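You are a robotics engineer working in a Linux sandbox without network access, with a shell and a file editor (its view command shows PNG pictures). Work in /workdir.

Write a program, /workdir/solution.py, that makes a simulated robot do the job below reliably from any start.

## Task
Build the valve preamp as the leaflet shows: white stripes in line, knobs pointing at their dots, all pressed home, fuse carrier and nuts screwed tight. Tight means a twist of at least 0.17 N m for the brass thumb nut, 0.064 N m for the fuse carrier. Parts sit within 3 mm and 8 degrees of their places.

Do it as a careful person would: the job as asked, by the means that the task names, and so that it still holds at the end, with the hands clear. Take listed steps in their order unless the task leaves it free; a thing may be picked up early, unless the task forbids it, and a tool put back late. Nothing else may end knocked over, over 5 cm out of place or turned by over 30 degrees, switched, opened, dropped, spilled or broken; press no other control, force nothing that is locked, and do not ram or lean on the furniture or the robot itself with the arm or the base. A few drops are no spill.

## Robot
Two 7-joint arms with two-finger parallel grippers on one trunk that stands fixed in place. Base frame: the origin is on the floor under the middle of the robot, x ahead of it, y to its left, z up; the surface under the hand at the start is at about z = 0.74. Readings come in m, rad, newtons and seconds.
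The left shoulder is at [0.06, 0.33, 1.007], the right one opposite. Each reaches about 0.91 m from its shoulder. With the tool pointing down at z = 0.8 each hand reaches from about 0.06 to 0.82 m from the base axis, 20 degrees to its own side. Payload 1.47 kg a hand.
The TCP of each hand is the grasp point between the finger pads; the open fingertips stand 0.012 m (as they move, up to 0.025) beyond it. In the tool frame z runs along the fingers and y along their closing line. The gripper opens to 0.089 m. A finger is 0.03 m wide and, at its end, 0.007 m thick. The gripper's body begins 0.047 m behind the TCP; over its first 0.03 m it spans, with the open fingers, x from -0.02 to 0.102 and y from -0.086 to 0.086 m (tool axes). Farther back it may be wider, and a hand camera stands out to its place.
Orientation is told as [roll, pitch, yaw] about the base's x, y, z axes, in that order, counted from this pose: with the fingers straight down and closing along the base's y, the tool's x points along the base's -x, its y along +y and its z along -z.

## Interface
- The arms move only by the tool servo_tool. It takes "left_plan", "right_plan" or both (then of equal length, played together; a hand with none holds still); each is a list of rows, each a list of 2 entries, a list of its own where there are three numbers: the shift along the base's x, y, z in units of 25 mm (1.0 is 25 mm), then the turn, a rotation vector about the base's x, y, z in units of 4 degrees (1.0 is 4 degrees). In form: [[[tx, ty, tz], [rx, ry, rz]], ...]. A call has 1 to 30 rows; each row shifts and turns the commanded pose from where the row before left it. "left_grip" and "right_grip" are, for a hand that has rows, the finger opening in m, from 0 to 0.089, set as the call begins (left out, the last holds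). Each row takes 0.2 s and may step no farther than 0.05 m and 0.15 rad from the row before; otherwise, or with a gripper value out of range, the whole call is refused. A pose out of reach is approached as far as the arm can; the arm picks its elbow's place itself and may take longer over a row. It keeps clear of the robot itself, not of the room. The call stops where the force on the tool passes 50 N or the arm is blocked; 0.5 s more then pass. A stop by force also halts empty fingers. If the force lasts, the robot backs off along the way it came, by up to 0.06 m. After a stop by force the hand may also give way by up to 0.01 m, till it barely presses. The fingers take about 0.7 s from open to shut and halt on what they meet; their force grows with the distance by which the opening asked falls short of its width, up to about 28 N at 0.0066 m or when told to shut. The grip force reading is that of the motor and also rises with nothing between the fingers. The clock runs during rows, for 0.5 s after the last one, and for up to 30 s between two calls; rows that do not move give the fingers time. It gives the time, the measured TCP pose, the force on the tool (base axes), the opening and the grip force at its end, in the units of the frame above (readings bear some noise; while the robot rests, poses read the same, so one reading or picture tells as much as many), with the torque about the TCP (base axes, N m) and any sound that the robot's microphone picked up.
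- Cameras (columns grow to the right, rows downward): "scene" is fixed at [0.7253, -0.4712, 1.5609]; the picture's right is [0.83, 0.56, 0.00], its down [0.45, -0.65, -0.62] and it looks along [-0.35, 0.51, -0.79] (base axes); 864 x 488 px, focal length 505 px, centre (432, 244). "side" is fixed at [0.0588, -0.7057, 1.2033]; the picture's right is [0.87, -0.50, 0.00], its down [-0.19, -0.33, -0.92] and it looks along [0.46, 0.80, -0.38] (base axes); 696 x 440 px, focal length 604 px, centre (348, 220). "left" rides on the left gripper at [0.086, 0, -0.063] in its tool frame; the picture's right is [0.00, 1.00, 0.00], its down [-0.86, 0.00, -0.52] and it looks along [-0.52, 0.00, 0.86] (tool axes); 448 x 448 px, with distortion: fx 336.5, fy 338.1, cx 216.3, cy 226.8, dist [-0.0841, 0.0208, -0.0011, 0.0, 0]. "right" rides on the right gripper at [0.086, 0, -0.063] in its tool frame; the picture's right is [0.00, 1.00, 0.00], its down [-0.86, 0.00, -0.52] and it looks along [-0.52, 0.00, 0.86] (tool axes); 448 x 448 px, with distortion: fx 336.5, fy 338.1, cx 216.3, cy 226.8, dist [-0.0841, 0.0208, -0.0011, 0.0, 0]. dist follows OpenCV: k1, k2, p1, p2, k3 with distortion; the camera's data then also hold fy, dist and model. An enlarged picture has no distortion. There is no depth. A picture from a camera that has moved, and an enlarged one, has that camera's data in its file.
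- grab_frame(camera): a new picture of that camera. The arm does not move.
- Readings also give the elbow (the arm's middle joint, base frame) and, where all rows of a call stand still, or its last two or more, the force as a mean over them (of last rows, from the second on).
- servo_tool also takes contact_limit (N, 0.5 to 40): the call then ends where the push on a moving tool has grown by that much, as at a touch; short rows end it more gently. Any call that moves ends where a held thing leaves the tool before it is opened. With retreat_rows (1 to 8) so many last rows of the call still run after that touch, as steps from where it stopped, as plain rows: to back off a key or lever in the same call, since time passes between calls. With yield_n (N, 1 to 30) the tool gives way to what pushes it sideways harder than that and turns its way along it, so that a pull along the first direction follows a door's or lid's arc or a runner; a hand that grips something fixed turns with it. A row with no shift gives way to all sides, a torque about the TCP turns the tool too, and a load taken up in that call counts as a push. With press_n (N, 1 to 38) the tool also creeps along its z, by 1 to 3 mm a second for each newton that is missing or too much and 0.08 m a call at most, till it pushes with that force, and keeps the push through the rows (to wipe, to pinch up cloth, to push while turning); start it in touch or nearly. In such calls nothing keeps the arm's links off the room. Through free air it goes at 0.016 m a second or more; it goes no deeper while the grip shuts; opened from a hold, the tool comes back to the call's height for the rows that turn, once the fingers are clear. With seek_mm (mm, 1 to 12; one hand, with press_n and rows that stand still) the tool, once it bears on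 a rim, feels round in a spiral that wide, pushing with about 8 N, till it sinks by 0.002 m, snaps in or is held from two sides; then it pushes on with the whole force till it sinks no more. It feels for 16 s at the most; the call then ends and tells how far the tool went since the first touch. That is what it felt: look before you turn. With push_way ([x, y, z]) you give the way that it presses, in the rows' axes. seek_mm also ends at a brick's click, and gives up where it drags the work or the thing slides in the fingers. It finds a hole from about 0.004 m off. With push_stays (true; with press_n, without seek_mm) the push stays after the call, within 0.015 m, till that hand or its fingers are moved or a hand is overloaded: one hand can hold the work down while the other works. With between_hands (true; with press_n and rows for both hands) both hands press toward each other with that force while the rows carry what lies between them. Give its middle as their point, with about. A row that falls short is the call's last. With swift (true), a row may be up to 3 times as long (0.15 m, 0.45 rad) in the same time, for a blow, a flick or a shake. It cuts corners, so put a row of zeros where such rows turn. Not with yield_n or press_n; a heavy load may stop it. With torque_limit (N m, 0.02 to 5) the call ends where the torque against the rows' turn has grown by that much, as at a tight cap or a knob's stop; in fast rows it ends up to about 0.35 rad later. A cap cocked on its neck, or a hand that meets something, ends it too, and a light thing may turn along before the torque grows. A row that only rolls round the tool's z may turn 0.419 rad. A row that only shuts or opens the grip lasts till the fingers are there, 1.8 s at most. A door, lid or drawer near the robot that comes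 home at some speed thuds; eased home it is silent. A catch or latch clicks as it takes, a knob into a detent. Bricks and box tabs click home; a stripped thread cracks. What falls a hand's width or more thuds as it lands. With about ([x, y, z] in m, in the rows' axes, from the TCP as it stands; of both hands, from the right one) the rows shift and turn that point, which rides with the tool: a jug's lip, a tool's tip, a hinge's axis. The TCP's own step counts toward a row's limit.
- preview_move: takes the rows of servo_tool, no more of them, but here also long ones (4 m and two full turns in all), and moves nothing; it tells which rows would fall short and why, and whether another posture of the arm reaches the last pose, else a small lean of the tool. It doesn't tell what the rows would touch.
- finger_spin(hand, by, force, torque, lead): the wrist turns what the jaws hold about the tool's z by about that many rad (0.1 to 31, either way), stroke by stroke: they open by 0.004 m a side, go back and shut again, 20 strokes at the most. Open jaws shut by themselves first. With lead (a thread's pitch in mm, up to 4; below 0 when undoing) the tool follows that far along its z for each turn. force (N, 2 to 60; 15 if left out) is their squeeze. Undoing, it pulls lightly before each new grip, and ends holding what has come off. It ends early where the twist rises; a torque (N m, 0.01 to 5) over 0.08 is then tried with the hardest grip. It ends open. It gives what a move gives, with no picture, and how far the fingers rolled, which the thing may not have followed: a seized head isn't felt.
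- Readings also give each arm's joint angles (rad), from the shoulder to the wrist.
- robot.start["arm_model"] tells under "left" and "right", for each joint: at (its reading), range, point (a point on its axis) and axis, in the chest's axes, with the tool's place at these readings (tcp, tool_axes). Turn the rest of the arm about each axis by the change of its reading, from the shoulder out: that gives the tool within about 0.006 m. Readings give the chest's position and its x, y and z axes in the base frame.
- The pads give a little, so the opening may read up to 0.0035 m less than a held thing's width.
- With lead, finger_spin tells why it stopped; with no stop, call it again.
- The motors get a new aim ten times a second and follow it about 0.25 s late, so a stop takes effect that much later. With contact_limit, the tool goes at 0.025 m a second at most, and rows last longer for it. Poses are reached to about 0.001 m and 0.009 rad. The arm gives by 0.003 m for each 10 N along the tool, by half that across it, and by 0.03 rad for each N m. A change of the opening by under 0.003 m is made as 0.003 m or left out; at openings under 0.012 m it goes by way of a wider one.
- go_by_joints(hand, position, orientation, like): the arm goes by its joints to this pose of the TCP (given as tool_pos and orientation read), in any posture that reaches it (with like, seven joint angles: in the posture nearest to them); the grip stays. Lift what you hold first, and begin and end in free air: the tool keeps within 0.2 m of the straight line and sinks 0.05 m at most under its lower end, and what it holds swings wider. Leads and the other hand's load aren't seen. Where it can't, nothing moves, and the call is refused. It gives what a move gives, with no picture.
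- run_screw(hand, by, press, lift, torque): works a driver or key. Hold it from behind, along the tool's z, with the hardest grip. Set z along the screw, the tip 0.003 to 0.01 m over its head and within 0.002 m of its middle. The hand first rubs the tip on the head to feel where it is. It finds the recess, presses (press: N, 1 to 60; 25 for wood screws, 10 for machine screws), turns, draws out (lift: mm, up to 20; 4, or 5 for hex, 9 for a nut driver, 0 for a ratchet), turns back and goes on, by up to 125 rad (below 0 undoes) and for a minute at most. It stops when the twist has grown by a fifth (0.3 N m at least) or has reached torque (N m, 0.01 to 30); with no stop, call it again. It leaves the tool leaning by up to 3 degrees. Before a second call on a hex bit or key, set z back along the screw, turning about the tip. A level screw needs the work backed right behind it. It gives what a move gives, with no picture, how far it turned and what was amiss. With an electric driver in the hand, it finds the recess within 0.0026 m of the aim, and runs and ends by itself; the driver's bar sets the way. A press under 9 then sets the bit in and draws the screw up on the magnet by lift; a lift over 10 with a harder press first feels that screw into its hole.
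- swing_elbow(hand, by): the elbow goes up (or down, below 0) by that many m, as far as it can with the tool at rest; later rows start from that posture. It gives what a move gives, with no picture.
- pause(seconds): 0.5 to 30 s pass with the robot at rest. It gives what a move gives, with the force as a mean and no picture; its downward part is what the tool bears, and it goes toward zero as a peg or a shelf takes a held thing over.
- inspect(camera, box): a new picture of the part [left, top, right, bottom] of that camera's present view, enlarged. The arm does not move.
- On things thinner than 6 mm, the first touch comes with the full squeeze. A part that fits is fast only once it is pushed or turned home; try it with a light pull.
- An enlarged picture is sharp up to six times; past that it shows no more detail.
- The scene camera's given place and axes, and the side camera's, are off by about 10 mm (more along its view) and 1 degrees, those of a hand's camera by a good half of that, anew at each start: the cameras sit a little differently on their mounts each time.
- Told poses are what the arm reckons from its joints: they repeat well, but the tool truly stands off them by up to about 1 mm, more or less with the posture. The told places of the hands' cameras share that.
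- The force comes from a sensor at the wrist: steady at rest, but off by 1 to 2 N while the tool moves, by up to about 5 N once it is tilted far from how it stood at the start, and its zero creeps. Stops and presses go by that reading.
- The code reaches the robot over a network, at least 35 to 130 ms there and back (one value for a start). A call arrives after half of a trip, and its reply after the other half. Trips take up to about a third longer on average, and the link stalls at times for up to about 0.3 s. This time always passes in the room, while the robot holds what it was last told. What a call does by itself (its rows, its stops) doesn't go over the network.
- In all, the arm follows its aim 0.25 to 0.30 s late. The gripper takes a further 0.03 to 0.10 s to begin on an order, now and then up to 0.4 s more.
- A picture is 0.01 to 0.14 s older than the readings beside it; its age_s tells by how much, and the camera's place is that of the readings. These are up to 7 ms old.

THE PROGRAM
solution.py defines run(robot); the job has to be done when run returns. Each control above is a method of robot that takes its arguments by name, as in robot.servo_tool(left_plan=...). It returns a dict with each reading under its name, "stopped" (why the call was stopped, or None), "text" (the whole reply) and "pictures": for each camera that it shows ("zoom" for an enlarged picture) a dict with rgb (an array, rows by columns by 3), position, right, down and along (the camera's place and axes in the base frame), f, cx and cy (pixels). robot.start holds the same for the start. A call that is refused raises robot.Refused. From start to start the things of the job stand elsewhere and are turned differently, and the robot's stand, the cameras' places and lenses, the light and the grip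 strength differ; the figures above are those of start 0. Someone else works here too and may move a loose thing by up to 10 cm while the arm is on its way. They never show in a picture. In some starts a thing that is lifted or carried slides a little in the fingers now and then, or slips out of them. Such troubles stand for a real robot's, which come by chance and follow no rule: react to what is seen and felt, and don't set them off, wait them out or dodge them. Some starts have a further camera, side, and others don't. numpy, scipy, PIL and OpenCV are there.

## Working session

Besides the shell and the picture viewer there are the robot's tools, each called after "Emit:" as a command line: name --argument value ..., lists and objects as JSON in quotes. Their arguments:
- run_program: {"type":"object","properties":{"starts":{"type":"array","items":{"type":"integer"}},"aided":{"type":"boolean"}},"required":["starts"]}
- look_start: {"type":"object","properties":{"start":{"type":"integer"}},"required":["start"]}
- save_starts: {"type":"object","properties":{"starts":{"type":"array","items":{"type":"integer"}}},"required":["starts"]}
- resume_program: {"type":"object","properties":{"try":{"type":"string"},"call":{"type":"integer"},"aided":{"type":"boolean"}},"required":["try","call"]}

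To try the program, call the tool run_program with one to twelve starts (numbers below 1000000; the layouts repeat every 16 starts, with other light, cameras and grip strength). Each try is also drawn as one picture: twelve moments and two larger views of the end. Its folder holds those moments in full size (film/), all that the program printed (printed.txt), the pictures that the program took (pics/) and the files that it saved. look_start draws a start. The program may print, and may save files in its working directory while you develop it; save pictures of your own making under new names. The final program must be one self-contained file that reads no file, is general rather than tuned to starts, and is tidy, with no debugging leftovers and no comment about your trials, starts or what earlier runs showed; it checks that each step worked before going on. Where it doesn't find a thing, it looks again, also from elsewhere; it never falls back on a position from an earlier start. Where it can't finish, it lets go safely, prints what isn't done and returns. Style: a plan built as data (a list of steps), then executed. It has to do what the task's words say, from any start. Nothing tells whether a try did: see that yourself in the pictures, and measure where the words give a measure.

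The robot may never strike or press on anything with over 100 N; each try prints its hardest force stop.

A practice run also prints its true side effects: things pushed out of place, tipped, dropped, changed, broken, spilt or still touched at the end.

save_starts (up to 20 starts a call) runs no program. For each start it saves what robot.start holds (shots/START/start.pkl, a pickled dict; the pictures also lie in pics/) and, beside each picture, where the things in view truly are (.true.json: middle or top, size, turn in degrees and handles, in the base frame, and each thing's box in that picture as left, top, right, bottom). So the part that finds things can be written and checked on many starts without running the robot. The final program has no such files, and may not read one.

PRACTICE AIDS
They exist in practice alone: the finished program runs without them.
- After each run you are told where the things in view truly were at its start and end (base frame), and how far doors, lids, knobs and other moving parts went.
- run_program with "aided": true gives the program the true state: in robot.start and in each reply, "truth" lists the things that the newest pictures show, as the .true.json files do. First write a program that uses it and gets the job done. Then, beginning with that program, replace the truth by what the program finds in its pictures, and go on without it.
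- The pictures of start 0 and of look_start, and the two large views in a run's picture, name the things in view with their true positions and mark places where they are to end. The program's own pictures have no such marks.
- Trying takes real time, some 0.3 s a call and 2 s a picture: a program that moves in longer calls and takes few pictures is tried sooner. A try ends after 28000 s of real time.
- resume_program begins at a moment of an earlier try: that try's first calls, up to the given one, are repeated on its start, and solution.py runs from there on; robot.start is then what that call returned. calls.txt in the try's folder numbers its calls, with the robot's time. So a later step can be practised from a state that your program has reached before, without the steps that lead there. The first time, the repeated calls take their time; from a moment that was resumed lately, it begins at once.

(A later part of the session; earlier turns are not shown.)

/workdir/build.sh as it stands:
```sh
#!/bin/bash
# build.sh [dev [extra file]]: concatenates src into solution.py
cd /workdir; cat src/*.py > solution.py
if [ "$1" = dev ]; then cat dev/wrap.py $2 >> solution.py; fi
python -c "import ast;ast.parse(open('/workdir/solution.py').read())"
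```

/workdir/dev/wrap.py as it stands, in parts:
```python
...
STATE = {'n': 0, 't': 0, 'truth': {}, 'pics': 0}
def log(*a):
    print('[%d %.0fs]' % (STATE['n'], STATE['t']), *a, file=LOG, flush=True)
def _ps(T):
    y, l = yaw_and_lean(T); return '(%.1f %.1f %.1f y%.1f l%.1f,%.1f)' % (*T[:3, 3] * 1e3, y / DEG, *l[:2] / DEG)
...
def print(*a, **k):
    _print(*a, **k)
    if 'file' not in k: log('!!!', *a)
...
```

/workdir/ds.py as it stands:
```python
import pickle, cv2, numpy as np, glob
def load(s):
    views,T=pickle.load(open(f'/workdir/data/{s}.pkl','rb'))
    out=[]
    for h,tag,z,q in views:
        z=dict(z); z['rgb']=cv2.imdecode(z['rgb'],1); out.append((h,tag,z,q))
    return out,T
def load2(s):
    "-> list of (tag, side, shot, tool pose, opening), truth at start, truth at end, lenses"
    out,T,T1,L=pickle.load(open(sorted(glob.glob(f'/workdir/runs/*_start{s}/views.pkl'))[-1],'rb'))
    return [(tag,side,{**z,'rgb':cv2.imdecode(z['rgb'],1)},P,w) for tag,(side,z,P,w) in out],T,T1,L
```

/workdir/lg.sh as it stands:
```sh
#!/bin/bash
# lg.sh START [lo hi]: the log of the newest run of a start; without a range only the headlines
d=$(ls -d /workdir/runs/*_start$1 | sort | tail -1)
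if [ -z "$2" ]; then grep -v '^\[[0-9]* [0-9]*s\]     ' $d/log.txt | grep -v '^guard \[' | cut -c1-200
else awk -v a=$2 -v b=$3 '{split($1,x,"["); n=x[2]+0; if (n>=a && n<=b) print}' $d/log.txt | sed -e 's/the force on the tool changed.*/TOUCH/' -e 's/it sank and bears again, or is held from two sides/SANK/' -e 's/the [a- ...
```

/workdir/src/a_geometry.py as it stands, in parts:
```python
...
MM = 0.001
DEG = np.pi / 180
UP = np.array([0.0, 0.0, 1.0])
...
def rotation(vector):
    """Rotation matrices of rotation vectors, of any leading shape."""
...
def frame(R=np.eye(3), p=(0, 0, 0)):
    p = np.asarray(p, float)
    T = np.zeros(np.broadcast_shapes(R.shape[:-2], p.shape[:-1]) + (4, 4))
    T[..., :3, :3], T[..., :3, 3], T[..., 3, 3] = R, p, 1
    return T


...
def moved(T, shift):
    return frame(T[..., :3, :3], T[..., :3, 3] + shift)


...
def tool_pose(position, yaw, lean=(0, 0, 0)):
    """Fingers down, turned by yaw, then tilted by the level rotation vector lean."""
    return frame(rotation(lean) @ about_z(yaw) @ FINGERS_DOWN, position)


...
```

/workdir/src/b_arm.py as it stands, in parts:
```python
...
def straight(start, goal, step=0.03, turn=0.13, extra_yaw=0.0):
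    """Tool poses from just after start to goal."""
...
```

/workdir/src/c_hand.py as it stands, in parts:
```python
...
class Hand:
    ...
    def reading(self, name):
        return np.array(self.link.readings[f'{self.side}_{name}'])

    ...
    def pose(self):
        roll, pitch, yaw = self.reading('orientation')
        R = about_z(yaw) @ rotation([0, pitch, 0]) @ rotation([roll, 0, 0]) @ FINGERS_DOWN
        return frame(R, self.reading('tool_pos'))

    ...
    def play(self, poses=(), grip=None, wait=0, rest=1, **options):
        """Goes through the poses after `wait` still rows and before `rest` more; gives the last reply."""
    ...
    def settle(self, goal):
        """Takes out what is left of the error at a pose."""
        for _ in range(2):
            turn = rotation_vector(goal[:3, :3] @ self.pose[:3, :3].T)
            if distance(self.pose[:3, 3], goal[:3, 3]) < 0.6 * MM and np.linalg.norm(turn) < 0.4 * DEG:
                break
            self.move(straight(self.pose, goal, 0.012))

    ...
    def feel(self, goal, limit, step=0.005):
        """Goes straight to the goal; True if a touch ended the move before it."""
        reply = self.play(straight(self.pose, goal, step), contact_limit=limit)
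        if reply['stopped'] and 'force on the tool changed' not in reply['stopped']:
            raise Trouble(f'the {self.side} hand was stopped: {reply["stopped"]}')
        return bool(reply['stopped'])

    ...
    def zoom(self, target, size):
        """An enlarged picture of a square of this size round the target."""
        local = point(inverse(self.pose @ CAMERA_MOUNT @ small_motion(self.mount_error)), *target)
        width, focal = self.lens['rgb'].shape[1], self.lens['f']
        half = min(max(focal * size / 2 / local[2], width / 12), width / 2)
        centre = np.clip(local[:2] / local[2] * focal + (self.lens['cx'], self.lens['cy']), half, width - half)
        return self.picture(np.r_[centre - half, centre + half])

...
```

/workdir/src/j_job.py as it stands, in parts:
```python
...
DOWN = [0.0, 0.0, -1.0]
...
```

```bash
cd /workdir && cat > exp/x1.py <<'E'
def show(h, tag=''):
    log('#', tag, 'T', h.reading('wrist_torque') * 1e3)
def experiment(b):
    h = b.hands[0]
    top = h.pose
    def out():
        for k in range(4):
            h.play(straight(h.pose, top, 0.004))
            if abs(h.pose[2, 3] - top[2, 3]) < 0.002: break
        h.zoom(h.pose[:3, 3] - [0, 0, .04], .12)
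    log('## seek 35')
    h.feel(moved(h.pose, -0.024 * UP), 3, 0.003)
    r = h.play(rest=3, press_n=35, seek_mm=3, push_way=DOWN); show(h)
    out()
    log('## hold pose 28')
    h.feel(moved(h.pose, -0.024 * UP), 3, 0.003)
    aim = h.pose
    for k in range(5):
        r = h.play([moved(aim, (h.pose[2, 3] - aim[2, 3]) * UP)], rest=3, press_n=28, push_way=DOWN); show(h)
        if 'snap' in r['text']: break
    out()
E
cd dev && python resume.py 022_start4 119 exp/x1.py
```

```text
scene of call 93 fitted 0 -> 022_start4
```

Emit:
resume_program --try "022_start4" --call 119 --aided true

```text
start 4: the program ran to its end; ended at 306 s after 11 calls; force stops 0; side effects: preamp valve is still touched; picture: runs/026_start4/film.png
truly, at the start (base frame, m): preamp chassis middle [0.513, 0.005, 0.834], turned 91.0 degrees; black valve guard middle [0.506, -0.392, 0.766], turned 0.0 degrees; small valve middle [0.47, 0.188, 0.791], turned -90.0 degrees; small valve middle [0.61, 0.187, 0.791], turned -90.0 degrees; large valve middle [0.54, 0.188, 0.799], turned -90.0 degrees; red input transformer middle [0.37, 0.011, 0.769], turned -135.0 degrees; blue capacitor middle [0.467, -0.252, 0.793], turned -90.0 degrees; screening can middle [0.658, 0.283, 0.771], turned -150.0 degrees; brass thumb nut middle [0.367, 0.287, 0.76], turned 30.0 degrees; blue capacitor middle [0.537, -0.252, 0.793], turned -90.0 degrees; screening can middle [0.404, 0.341, 0.771], turned -93.0 degrees; brass thumb nut middle [0.5, 0.322, 0.76], turned 35.0 degrees; fuse carrier middle [0.417, -0.176, 0.761], turned 55.0 degrees; red pointer knob middle [0.496, -0.345, 0.761], turned -2.0 degrees; blue pointer knob middle [0.555, -0.322, 0.761], turned 132.0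 degrees; yellow pointer knob middle [0.35, -0.335, 0.761], turned 131.0 degrees
truly, at the end (base frame, m): preamp chassis middle [0.512, 0.006, 0.834], turned 90.0 degrees; black valve guard middle [0.506, -0.392, 0.766], turned 0.0 degrees; small valve middle [0.456, -0.065, 0.863], turned 90.0 degrees; small valve middle [0.61, 0.187, 0.791], turned -90.0 degrees; large valve middle [0.54, 0.188, 0.799], turned -90.0 degrees; red input transformer middle [0.37, 0.01, 0.769], turned -135.0 degrees; blue capacitor middle [0.467, -0.252, 0.793], turned -90.0 degrees; screening can middle [0.658, 0.282, 0.771], turned -150.0 degrees; brass thumb nut middle [0.367, 0.287, 0.76], turned 30.0 degrees; blue capacitor middle [0.537, -0.252, 0.793], turned -90.0 degrees; screening can middle [0.404, 0.341, 0.771], turned -93.0 degrees; brass thumb nut middle [0.5, 0.322, 0.76], turned 35.0 degrees; fuse carrier middle [0.417, -0.176, 0.761], turned 55.0 degrees; red pointer knob middle [0.496, -0.345, 0.761], turned -2.0 degrees; blue pointer knob middle [0.555, -0.322, 0.761], turned 132.0 degrees; yellow pointer knob middle [0.35, -0.335, 0.761], turned 131.0 degrees
```

```bash
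cd /workdir && ./lg.sh 4 1 999
```

```text
[119] ## seek 35
[120] l 10 {contact_limit: 3} (456.8 -65.1 882.0 y-74.2 l0.8,0.4) F [0.3 0.3 0.1] Mz 0.010 w 26.9 TOUCH
[121] l 3 {press_n: 35, seek_mm: 3} (457.1 -65.3 870.6 y-74.4 l1.7,0.9) F [-1.7  1.5  0.7] Mz 0.010 w 26.9 SANK went: [0.0007, -0.0003, -0.0083] heard: snap
[121] #  T [-140.   50.   10.]
[122] l 7  (456.9 -64.3 893.6 y-74.4 l1.2,0.3) F [ 0.1  0.6 -0.9] Mz 0.010 w 26.9  heard: pop
[123] ## hold pose 28
[124] l 10 {contact_limit: 3} (456.3 -64.4 882.4 y-74.3 l0.9,0.1) F [0.4 0.  0. ] Mz 0.010 w 26.9 TOUCH
[125] l 4 {press_n: 28} (456.7 -66.6 875.1 y-74.4 l0.8,-0.1) F [-5.4  5.2 19. ] Mz 0.010 w 26.9 
[125] #  T [170. 280.  10.]
[126] l 4 {press_n: 28} (456.9 -65.6 870.3 y-74.1 l0.3,0.1) F [-6.4  5.3 24.9] Mz 0.030 w 26.9  heard: snap
[126] #  T [-60. 330.  30.]
[127] l 7  (454.7 -62.6 872.0 y-74.4 l0.9,0.4) F [  2.7  -5.  -10.4] Mz -0.020 w 26.9 
[128] l 7  (456.5 -63.1 899.9 y-74.2 l1.2,0.5) F [ 0.   0.4 -1.1] Mz 0.000 w 26.9  heard: pop
[129] l 3  (455.9 -64.1 893.9 y-74.2 l1.3,0.6) F [ 0.   0.3 -0.7] Mz 0.010 w 26.9 
```

```bash
cd /workdir && cat > exp/x1.py <<'E'
def experiment(b):
    h = b.hands[0]
    foot = np.array([.4562, -.0660, .803 + .023])
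    top = tool_pose((.4562, -.0650, .894), -74.3 * DEG)
    def out():
        h.play(straight(h.pose, moved(h.pose, .012 * UP), 0.002))
        h.play(straight(h.pose, moved(h.pose, .012 * UP), 0.002))
        for k in range(4):
            h.play(straight(h.pose, top, 0.004))
            if abs(h.pose[2, 3] - top[2, 3]) < 0.002: break
    for dx, dy, rx, ry, rz in [(0,0,0,0,0),(0,0,1.5,0,0),(0,0,-1.5,0,0),(0,0,0,1.5,0),(0,0,0,-1.5,0),(1.5,0,.7,0,4),(0,1.5,.7,.7,-4),(-1.5,0,0,.7,0),(0,-1.5,1,0,0),(2,2,2,-2,0)]:
        E = frame(rotation(np.array([rx, ry, rz]) * DEG), foot + [dx * MM, dy * MM, 0]) @ frame(p=-foot)
        aim = E @ top
        h.play([aim], rest=2); h.settle(aim)
        h.feel(moved(h.pose, -0.024 * UP), 3, 0.003)
        z0 = h.pose[2, 3]; res = []
        for k in range(3):
            t = STATE['t']
            r = h.play(rest=3, press_n=38, seek_mm=3.5, push_way=DOWN)
            res.append('%s %s %.0fs F%s' % (_ps(h.pose), 'SNAP' if 'snap' in r['text'] else 'no', STATE['t'] - t, h.reading('contact_force')))
            if 'snap' in r['text']: break
        log('#', dx, dy, rx, ry, rz, 'touch %.1f' % (z0 * 1e3), *res)
        out()
E
cd dev && python resume.py 022_start4 119 exp/x1.py
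```

```text
scene of call 93 fitted 0 -> 022_start4
```

Emit:
resume_program --try "022_start4" --call 119 --aided true

```text
start 4: the program ran to its end; ended at 496 s after 76 calls; force stops 0; side effects: preamp valve is still touched; picture: runs/027_start4/film.png
truly, at the start (base frame, m): preamp chassis middle [0.513, 0.005, 0.834], turned 91.0 degrees; black valve guard middle [0.506, -0.392, 0.766], turned 0.0 degrees; small valve middle [0.47, 0.188, 0.791], turned -90.0 degrees; small valve middle [0.61, 0.187, 0.791], turned -90.0 degrees; large valve middle [0.54, 0.188, 0.799], turned -90.0 degrees; red input transformer middle [0.37, 0.011, 0.769], turned -135.0 degrees; blue capacitor middle [0.467, -0.252, 0.793], turned -90.0 degrees; screening can middle [0.658, 0.283, 0.771], turned -150.0 degrees; brass thumb nut middle [0.367, 0.287, 0.76], turned 30.0 degrees; blue capacitor middle [0.537, -0.252, 0.793], turned -90.0 degrees; screening can middle [0.404, 0.341, 0.771], turned -93.0 degrees; brass thumb nut middle [0.5, 0.322, 0.76], turned 35.0 degrees; fuse carrier middle [0.417, -0.176, 0.761], turned 55.0 degrees; red pointer knob middle [0.496, -0.345, 0.761], turned -2.0 degrees; blue pointer knob middle [0.555, -0.322, 0.761], turned 132.0 degrees; yellow pointer knob middle [0.35, -0.335, 0.761], turned 131.0 degrees
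truly, at the end (base frame, m): preamp chassis middle [0.514, 0.005, 0.834], turned 91.0 degrees; black valve guard middle [0.506, -0.392, 0.766], turned 0.0 degrees; small valve middle [0.455, -0.064, 0.876], turned 90.0 degrees; small valve middle [0.61, 0.187, 0.791], turned -90.0 degrees; large valve middle [0.54, 0.188, 0.799], turned -90.0 degrees; red input transformer middle [0.37, 0.01, 0.769], turned -135.0 degrees; blue capacitor middle [0.467, -0.252, 0.793], turned -90.0 degrees; screening can middle [0.658, 0.282, 0.771], turned -150.0 degrees; brass thumb nut middle [0.367, 0.287, 0.76], turned 30.0 degrees; blue capacitor middle [0.537, -0.252, 0.793], turned -90.0 degrees; screening can middle [0.404, 0.341, 0.771], turned -93.0 degrees; brass thumb nut middle [0.5, 0.322, 0.76], turned 35.0 degrees; fuse carrier middle [0.418, -0.176, 0.761], turned 55.0 degrees; red pointer knob middle [0.496, -0.345, 0.761], turned -2.0 degrees; blue pointer knob middle [0.555, -0.322, 0.761], turned 132.0 degrees; yellow pointer knob middle [0.35, -0.335, 0.761], turned 131.0 degrees
```

```bash
cd /workdir && ./lg.sh 4
```

```text
[124 297s] # 0 0 0 0 0 touch 882.8 (457.2 -65.2 870.3 y-74.4 l1.0,0.9) SNAP 4s F[-0.9  0.8  0. ]
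[132 312s] # 0 0 1.5 0 0 touch 881.2 (457.0 -66.0 868.1 y-74.1 l2.3,1.0) SNAP 4s F[-0.2  0.5 -0.3]
[140 329s] # 0 0 -1.5 0 0 touch 879.9 (456.9 -65.4 867.3 y-74.5 l0.4,0.5) SNAP 5s F[ 0.2  0.3 -1. ]
[146 345s] # 0 0 0 1.5 0 touch 877.9 (457.4 -65.6 865.2 y-73.8 l0.7,1.3) SNAP 6s F[ 0.5 -0.2 -0.3]
[153 360s] # 0 0 0 -1.5 0 touch 876.9 (456.9 -66.4 863.1 y-74.1 l1.5,0.6) SNAP 4s F[-0.2  0.3 -0.1]
[161 377s] # 1.5 0 0.7 0 4 touch 876.2 (457.1 -66.4 862.0 y-70.5 l1.9,1.1) SNAP 6s F[ 0.7 -0.6 -0.2]
[169 394s] # 0 1.5 0.7 0.7 -4 touch 872.3 (457.4 -66.9 860.6 y-78.0 l2.4,1.5) SNAP 4s F[-0.6  0.3  0.3]
[178 456s] # -1.5 0 0 0.7 0 touch 871.2 (457.5 -67.1 864.9 y-74.6 l0.3,0.5) no 18s F[-1.5  4.3  5.3] (458.8 -63.6 865.2 y-75.1 l-2.0,2.3) no 17s F[-9.   4.2  9.9] (454.5 -61.0 865.5 y-71.3 l-6.6,-2.7)
[186 474s] # 0 -1.5 1 0 0 touch 870.9 (457.6 -68.1 857.9 y-73.9 l4.1,1.7) SNAP 4s F[-0.2 -0.2 -0.2]
[192 490s] # 2 2 2 -2 0 touch 869.7 (455.8 -68.4 857.5 y-74.4 l4.2,-0.9) SNAP 6s F[-1.2 -0.1  1.2]
```

```bash
cd /workdir && grep -n "fell short" runs/02[12]*/log.txt | cut -c1-150; awk '{split($1,x,"["); n=x[2]+0; if (n>=395 && n<=412) print}' runs/022_start6/log.txt | cut -c1-220; awk '{split($1,x,"["); n=x[2]+0; if (n>=451 && n<=456) print}' runs/022_start4/log.txt | cut -c1-200; grep -n -i "short\|reach" runs/022_start6/calls.txt | head -5 | cut -c1-300; sed -n 1,3p runs/022_start6/calls.txt | cut -c1-300
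```

```text
runs/022_start4/log.txt:333:[454 1104s] !!! can over V1: the left hand fell short
runs/022_start6/log.txt:350:[392 967s] !!! transformer T1: the right hand fell short
[395 978s]     go_by r 0 {'hand': 'right'} (338.9 -482.3 1144.4 y151.5 l0.2,0.0) F [-0.6  0.1  0.5] Mz 0.010 w 52.7 
[396 980s]     servo r 5 {'right_grip': 0.089} (339.0 -482.2 1144.3 y151.5 l0.2,0.0) F [-0.3  0.1  0.1] Mz 0.010 w 88.8 
[397 986s]     servo l 30  (394.4 163.2 1130.0 y37.2 l-5.4,5.9) F [-1.3 -0.7 -0.3] Mz 0.030 w 88.8 
[398 989s]     servo l 10  (408.0 86.4 1126.5 y-4.4 l-6.5,7.2) F [-1.1 -0.8 -0.2] Mz 0.020 w 88.8 
[403 994s]     servo l 10  (369.4 -10.9 1120.5 y-3.2 l-5.0,13.1) F [-1.2 -0.7 -0.1] Mz 0.010 w 88.4 
[407 994s] !!! transformer T1: the chassis is not to be seen
[408 1003s]     servo l 30  (345.4 386.8 1140.8 y167.3 l-1.3,2.5) F [-1.3 -0.5  0. ] Mz 0.030 w 88.8 
[409 1005s]     servo l 9  (339.8 482.3 1145.2 y-151.3 l-0.3,0.1) F [-1.1 -0.3 -0.1] Mz 0.020 w 88.4 
[410 1006s]     go_by l 0 {'hand': 'left'} (338.9 482.9 1143.9 y-151.4 l-0.2,0.1) F [-0.9 -0.4  0. ] Mz 0.020 w 88.4 
[411 1013s]     servo l 30  (393.9 163.1 1133.0 y37.0 l-5.6,6.1) F [-1.5 -0.7  0.1] Mz 0.020 w 88.4 
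[412 1016s]     servo l 10  (407.4 86.3 1129.7 y-4.0 l-6.6,7.7) F [-0.9 -0.9 -0.2] Mz 0.020 w 88.4 
[451 1097s]     servo l 30 {'contact_limit': 3} (456.3 -65.1 869.2 y-74.3 l0.4,-0.0) F [-0.6  0.3  0.1] Mz 0.000 w 37.4 the force on the tool changed by as much as was as
[452 1100s]     servo l 8 {'press_n': 25} (456.9 -67.6 854.8 y-74.4 l-0.1,-0.3) F [-4.4  2.5 17.6] Mz 0.010 w 37.4  heard: snap
[453 1102s]     servo l 5 {'left_grip': 0.0446} (456.8 -67.6 854.8 y-74.4 l-0.1,-0.3) F [-0.6  0.3 -0.5] Mz -0.010 w 44.5 
[454 1104s]     servo l 5  (456.6 -64.6 877.7 y-74.4 l0.1,0.0) F [-0.5  0.4 -0.5] Mz -0.010 w 44.5 
[454 1104s] !!! can over V1: the left hand fell short
[455 1110s]     servo l 30  (349.4 430.8 1127.0 y-143.6 l0.0,-0.2) F [-0.5  0.7 -0.6] Mz -0.010 w 44.5 
[456 1112s]     servo l 5  (338.3 483.8 1144.6 y-151.0 l-0.1,-0.4) F [-0.8  0.5 -0.5] Mz -0.010 w 44.5 
1 6.7 s servo_tool
2 8.7 s servo_tool
3 9.9 s go_by_joints
```

```bash
cd /workdir && awk '{split($1,x,"["); n=x[2]+0; if (n>=386 && n<=394) print}' runs/022_start6/log.txt | cut -c1-220; cat dev/t_plan.py; sed -n 1,200p dev/lab.py
```

```text
[386 944s]     servo l 24  (342.4 272.9 892.8 y-99.9 l-1.9,0.2) F [-0.9 -0.5 -0.1] Mz 0.020 w 88.8 
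[388 949s]     servo l 20  (338.6 482.3 1144.7 y-151.3 l-0.1,0.1) F [-1.  -0.2 -0.2] Mz 0.020 w 88.8 
[389 950s]     go_by l 0 {'hand': 'left'} (338.9 482.8 1144.6 y-151.3 l0.0,0.2) F [-0.9 -0.7  0.1] Mz 0.010 w 88.4 
[389 950s] study transformer (366.3 236.9 769.1 h-5.4 ax -0.99 0.10 -0.01) mid [337.  239.9 768.9] [0.75, 0.75] mark None 0.5s
[389 950s] plan_move right transformer w34.0 c1.7 pick (304.7 243.3 782.9 y-5.9 l-3.1,-30.1) put (463.8 -160.1 825.0 y-71.3 l56.9,19.2) hole=True 5.9s
[390 957s]     servo r 5 {'right_grip': 0.053} (339.5 -483.0 1143.8 y151.4 l0.1,-0.2) F [-0.2  0.   0.3] Mz 0.010 w 52.7 
[391 964s]     servo r 30  (313.1 45.3 917.5 y-61.8 l-2.4,-22.3) F [-0.4 -0.4 -0.1] Mz 0.040 w 52.7 
[392 967s]     servo r 14  (303.9 227.2 836.0 y-11.0 l-2.7,-29.4) F [-0.5  0.1  0. ] Mz 0.000 w 52.7 
[392 967s] !!! transformer T1: the right hand fell short
[393 974s]     servo r 30  (330.6 -300.6 1073.4 y-158.1 l-0.6,-7.4) F [-0.3  0.   0.1] Mz 0.010 w 52.7 
[394 977s]     servo r 12  (338.9 -482.4 1144.3 y151.4 l0.2,0.0) F [-0.3  0.2  0.3] Mz 0.000 w 52.7 
from t_find import *
class FakeRobot:
    def __init__(s,n): s.start=pickle.load(open(f'/workdir/shots/{n}/start.pkl','rb'))
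STEPS=[('V1','small valve',-70,58,51),('V2','small valve',0,58,51),('V3','large valve',70,58,51),('can1','can',-70,58,50),('can2','can',0,58,50),
 ('C1','capacitor',-25,0,52),('C2','capacitor',40,0,52),('T1','transformer',-90,0,51),('F1','fuse carrier',100,0,56),('gain','red knob',-100,-58,53),('tone','blue knob',-45,-58,53),('level','yellow knob',10,-58,53),('guard','guard',0,58,146),('n1','nut',-122,58,160),('n2','nut',122,58,160)]
def scene_of(s):
    f=f'/workdir/data/scene{s}.pkl'
    if not os.path.exists(f):
        sc,L,V,T=setup(s); sc.find_parts(L); pickle.dump((sc.bench,sc.chassis,[(p.kind.name,p.pose) for p in sc.loose]),open(f,'wb'))
    sc=Scene(); sc.bench,sc.chassis,l=pickle.load(open(f,'rb')); sc.loose=[Part(KINDS[n],P) for n,P in l]; return sc
def text(m):
    return '%s t%d>%d w%d c%.1f%s%s'%(m.hand.side[0],tilt_of(m.pick)/DEG+.5,tilt_of(m.put)/DEG+.5,m.grip.width/MM,m.grip.cost,' hole' if m.rest.in_hole else ' lie' if m.rest.pose[2,2]<.5 else '',' drop%.0f'%(d*1e3) if (d:=(m.put@inverse(m.grip.frame))[2,3]-m.rest.pose[2,3])>1e-4 else '')
def do(m):
    m.part.pose=m.put@inverse(m.pick)@squared(m.part); m.part.pose[2,3]=m.rest.pose[2,3]
if __name__=='__main__':
  rng=np.random.default_rng(0)
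  for s in [int(a) for a in sys.argv[1:]]:
    sc=scene_of(s); link=Link(FakeRobot(s)); hands=[Hand(link,x) for x in('left','right')]; print('start',s,len(sc.loose))
    for name,kind,x,y,z in STEPS:
        kind=KINDS[kind]; G=sc.chassis@level(x*MM,y*MM,z*MM,0); goal=Rest(G); o=[]
        part=sorted([p for p in sc.loose if p.kind is kind],key=lambda p:not p.upright)[0]; t=time.time()
        for i in range(6):
            if kind.mark is not None and part.upright: part.pose=level(*part.pose[:3,3],rng.uniform(0,6.28)) if not part.marked else part.pose; part.marked=True
            P=Planner(hands,sc,part); m=P.next_move(goal)
            if m is None:
                for q in sorted([q for q in sc.loose if q is not part and q.kind.shape is not GUARD and distance(q.middle,part.middle)<.1],key=lambda q:distance(q.middle,part.middle)):
                    m=Planner(hands,sc,q).move_aside(part)
                    if m: o.append('aside '+q.kind.name); break
            if m is None: o.append('NO PLAN (picks %d)'%np.isfinite(P.picks).sum()); break
            o.append(text(m)); do(m)
            if m.rest is goal: break
        sc.loose.remove(part); sc.fitted.append(Part(kind,level(x*MM,y*MM,z*MM,0)))
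        if len(o)>1 or 'NO' in o[0] or ' t0>0' not in o[0]: print('  ',name,' | '.join(o),'%.0fs'%(time.time()-t),flush=True)
"dev harness: loads src modules in one namespace and builds Views from the datasets"
import sys,glob,os,pickle,time; sys.path[:0]=['/workdir','/workdir/dev']
import ds; from mont import mont
TABLE=0.74; MAT=0.752
for f in sorted(glob.glob('/workdir/src/*.py')): exec(compile(open(f).read(),f,'exec'),globals())
np.set_printoptions(precision=2,suppress=True,linewidth=220)
class FakeHand:
    def __init__(s,side): s.side=side; s.mount_error=np.zeros(7)
def dataset(s,cal=True,tags=None):
    V,T,T1,L=ds.load2(s); H={k:FakeHand(k) for k in('left','right')}; out={}; C=None
    if cal and os.path.exists(f'/workdir/data/cal{s}.pkl'):
        C,H['left'].mount_error,H['right'].mount_error=pickle.load(open(f'/workdir/data/cal{s}.pkl','rb'))
    for tag,side,z,P,w in V:
        if tags is not None and tag not in tags: continue
        h=H[side]; h.pose=P; h.opening=w; v=View(z,h); v.rgb=z['rgb']; out.setdefault(tag,[]).append(v)
    return out,T,H,C,T1
def draw(v,shape,T,room=None,im=None,col=(0,255,255),r=1):
    im=(np.clip(v.image**2*1.0,0,1)**.75*255).astype(np.uint8)[...,::-1].copy() if im is None else im
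    for u in v.trace(shape,T,room)[1]: cv2.circle(im,tuple(np.round(u*16).astype(int)),r*10,col,-1,cv2.LINE_AA,4)
    return im
def plane(v,T,xr,yr,res):
    X,Y=np.meshgrid(np.arange(xr[0],xr[1],res),np.arange(yr[1],yr[0],-res)); uv=v.project(apply(T,np.stack([X,Y,0*X],-1).reshape(-1,3)).reshape(X.shape+(3,))).astype(np.float32)
    return cv2.remap(v.rgb,uv,None,cv2.INTER_CUBIC)[...,::-1].copy()
STARTS=[s for s in range(16,32) if glob.glob(f'/workdir/runs/*_start{s}/views.pkl')]
def shape_of(name):
    for k,v in (('small v',SMALL_VALVE),('large v',LARGE_VALVE),('transformer',TRANSFORMER),('screening',CAN),('capacitor',CAPACITOR),('fuse',FUSE),('nut',NUT),*[(c+' pointer',KNOBS[c]) for c in KNOBS]):
        if k in name: return v
def bench_of(T):
    a,b=np.array(T[4]['centre']),np.array(T[9]['centre']); yaw=np.arctan2(*(b-a)[1::-1]); B=level(*(a+b)[:2]/2,.752,yaw); return moved(B,-.03*B[:3,1])
def gt(s): return pickle.load(open(f'/workdir/data/gt{s}.pkl','rb'))
def stream(f):
    f=open(f,'rb')
    while True:
        try: yield pickle.load(f)
        except Exception: return
def run_dir(r):
    r=str(r); return sorted(glob.glob(f'/workdir/runs/{r}*' if '_' in r else f'/workdir/runs/*_start{r}'))[-1]
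def run_views(r,lo=0,hi=10**9):
    out={}; rows=list(stream(run_dir(r)+'/views.bin')); H={k:FakeHand(k) for k in('left','right')}
    for n,side,z,P,w,me in rows: H[side].mount_error=me
    for n,side,z,P,w,me in rows:
        if lo<=n<=hi:
            h=H[side]; h.pose=P; h.opening=w; z=dict(z,rgb=cv2.imdecode(z['rgb'],1)); v=View(z,h); v.rgb=z['rgb']; v.n=n; out[n]=v
    return out
def run_events(r): return list(stream(run_dir(r)+'/events.bin'))
def scene_from(d):
    sc=Scene(); sc.bench,sc.chassis=d['bench'],d['chassis']; sc.loose=[Part(KINDS[k],P) for k,P in d['loose']]; sc.fitted=[Part(KINDS[k],P) for k,P in d['fitted']]; return sc
def shape_named(k): return {'chassis':CHASSIS_DETAIL,'bench':BENCH}.get(k) or KINDS[k].shape
```

```bash
cd /workdir && grep -n "study can" runs/02[12]*/log.txt | cut -c1-170; cat dev/ov.py
```

```text
runs/021_start6/log.txt:158:[206 501s] study can (279.8 452.1 769.3 h-53.7 ax 0.61 -0.79 0.01) mid [304.9 419.2 769.8] [0.6, 0.6] mark None 0.4s
runs/021_start6/log.txt:188:[236 574s] study can (345.7 422.8 751.8 h-86.4 ax 0.00 -0.00 1.00) mid [345.7 422.7 793.2] [0.49, 0.1] mark None 0.4s
runs/021_start6/log.txt:222:[269 666s] study can (507.1 482.6 769.5 h-125.0 ax -0.57 -0.82 0.01) mid [483.6 448.6 769.9] [0.71, 0.71] mark None 0.6s
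runs/021_start6/log.txt:251:[298 733s] study can (498.4 418.9 752.2 h-86.3 ax -0.00 -0.00 1.00) mid [498.4 418.9 793.5] [0.71, 0.49] mark None 0.3s
runs/021_start6/log.txt:307:[391 947s] study can (498.0 417.4 834.8 h171.0 ax 0.00 0.00 -1.00) mid [498.  417.4 793.5] [0.28, 0.5] mark None 0.4s
runs/021_start6/log.txt:335:[419 1013s] study can (487.0 455.8 770.4 h-86.3 ax 0.07 -1.00 0.01) mid [489.8 414.5 770.7] [0.66, 0.66] mark None 0.4s
runs/022_start4/log.txt:282:[406 987s] study can (677.5 246.1 770.3 h119.9 ax -0.50 0.87 0.01) mid [656.9 282.  770.7] [0.72, 0.72] mark None 0.5s
runs/022_start4/log.txt:312:[436 1061s] study can (559.2 276.8 752.2 h-90.4 ax 0.00 0.00 1.00) mid [559.2 276.8 793.6] [0.63, 0.63] mark None 0.5s
runs/022_start4/log.txt:369:[530 1279s] study can (361.8 342.4 770.3 h-2.4 ax 1.00 -0.05 0.01) mid [403.1 340.4 770.6] [0.79, 0.79] mark None 0.5s
runs/022_start4/log.txt:400:[561 1358s] study can (439.0 277.7 752.0 h-90.4 ax 0.00 0.00 1.00) mid [439.  277.7 793.3] [0.61, 0.61] mark None 0.5s
runs/022_start6/log.txt:158:[206 494s] study can (280.0 452.1 769.3 h-53.4 ax 0.61 -0.80 0.01) mid [305.  419.2 769.8] [0.6, 0.6] mark None 0.5s
runs/022_start6/log.txt:188:[236 568s] study can (344.3 419.8 751.7 h-86.4 ax 0.00 -0.00 1.00) mid [344.3 419.7 793. ] [0.48, 0.1] mark None 0.4s
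runs/022_start6/log.txt:219:[266 648s] study can (507.0 482.6 769.5 h-125.9 ax -0.57 -0.82 0.01) mid [483.5 448.6 769.8] [0.71, 0.71] mark None 0.7s
runs/022_start6/log.txt:249:[296 716s] study can (493.6 419.4 752.0 h-86.4 ax -0.00 -0.00 1.00) mid [493.5 419.4 793.3] [0.71, 0.5] mark None 0.4s
"ov.py RUN lo hi [scale] [cols]: montage of the views in a call range with the fitted outlines"
from lab import *
r,lo,hi=sys.argv[1],int(sys.argv[2]),int(sys.argv[3]); sc=float(sys.argv[4]) if len(sys.argv)>4 else .7
V=run_views(r,lo,hi); E=[e for e in run_events(r) if e[1]!='scene']; ims=[]
for n,v in V.items():
    e=next((e for e in E if e[0]>=n),None); ok=e and e[0]-n<22
    im=draw(v,shape_named(e[2]['kind']),e[2]['pose']) if ok else draw(v,Flat(ring(0,0,0,1,3)),np.eye(4))
    cv2.putText(im,'%d %s'%(n,e[1] if ok else ''),(5,20),0,.6,(255,255,255),2); ims.append(im)
mont(ims,int(sys.argv[5]) if len(sys.argv)>5 else 4,'/workdir/v/a.png',sc)
```

```bash
cd /workdir/dev && export OMP_NUM_THREADS=1 OPENBLAS_NUM_THREADS=1; python ov.py 021_start6 195 240 0.42 5 && python -c "
from PIL import Image; print(Image.open('/workdir/v/a.png').size)"
```

```text
Traceback (most recent call last):
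  File "/workdir/dev/ov.py", line 4, in <module>
    V=run_views(r,lo,hi); E=[e for e in run_events(r) if e[1]!='scene']; ims=[]
  File "/workdir/dev/lab.py", line 39, in run_views
    out={}; rows=list(stream(run_dir(r)+'/views.bin')); H={k:FakeHand(k) for k in('left','right')}
                 ~~~~^^^^^^^^^^^^^^^^^^^^^^^^^^^^^^^^^
  File "/workdir/dev/lab.py", line 32, in stream
    f=open(f,'rb')
FileNotFoundError: [Errno 2] No such file or directory: '/workdir/runs/021_start6/views.bin'
```

View /workdir/v/a.png

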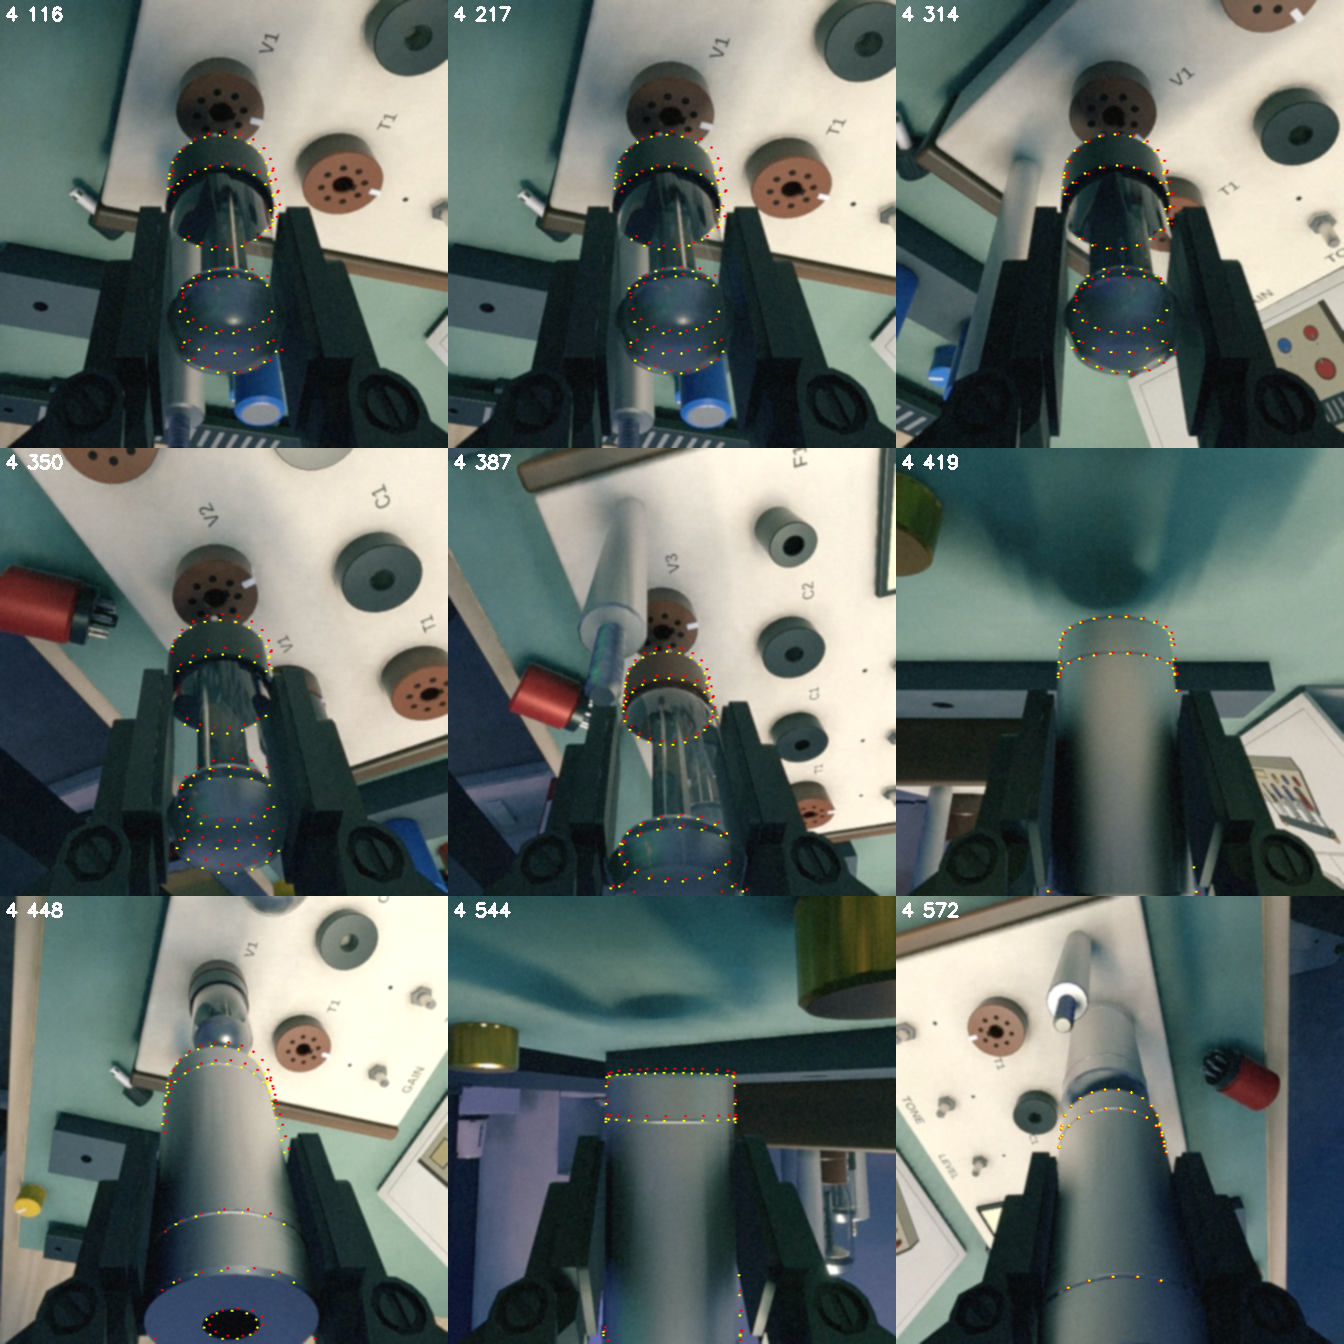

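```bash
cd /workdir/dev && export OMP_NUM_THREADS=1 OPENBLAS_NUM_THREADS=1; python ov.py 022_start6 195 240 0.5 4 && python -c "
from PIL import Image; print(Image.open('/workdir/v/a.png').size)"
```

```text
(896, 672)
```

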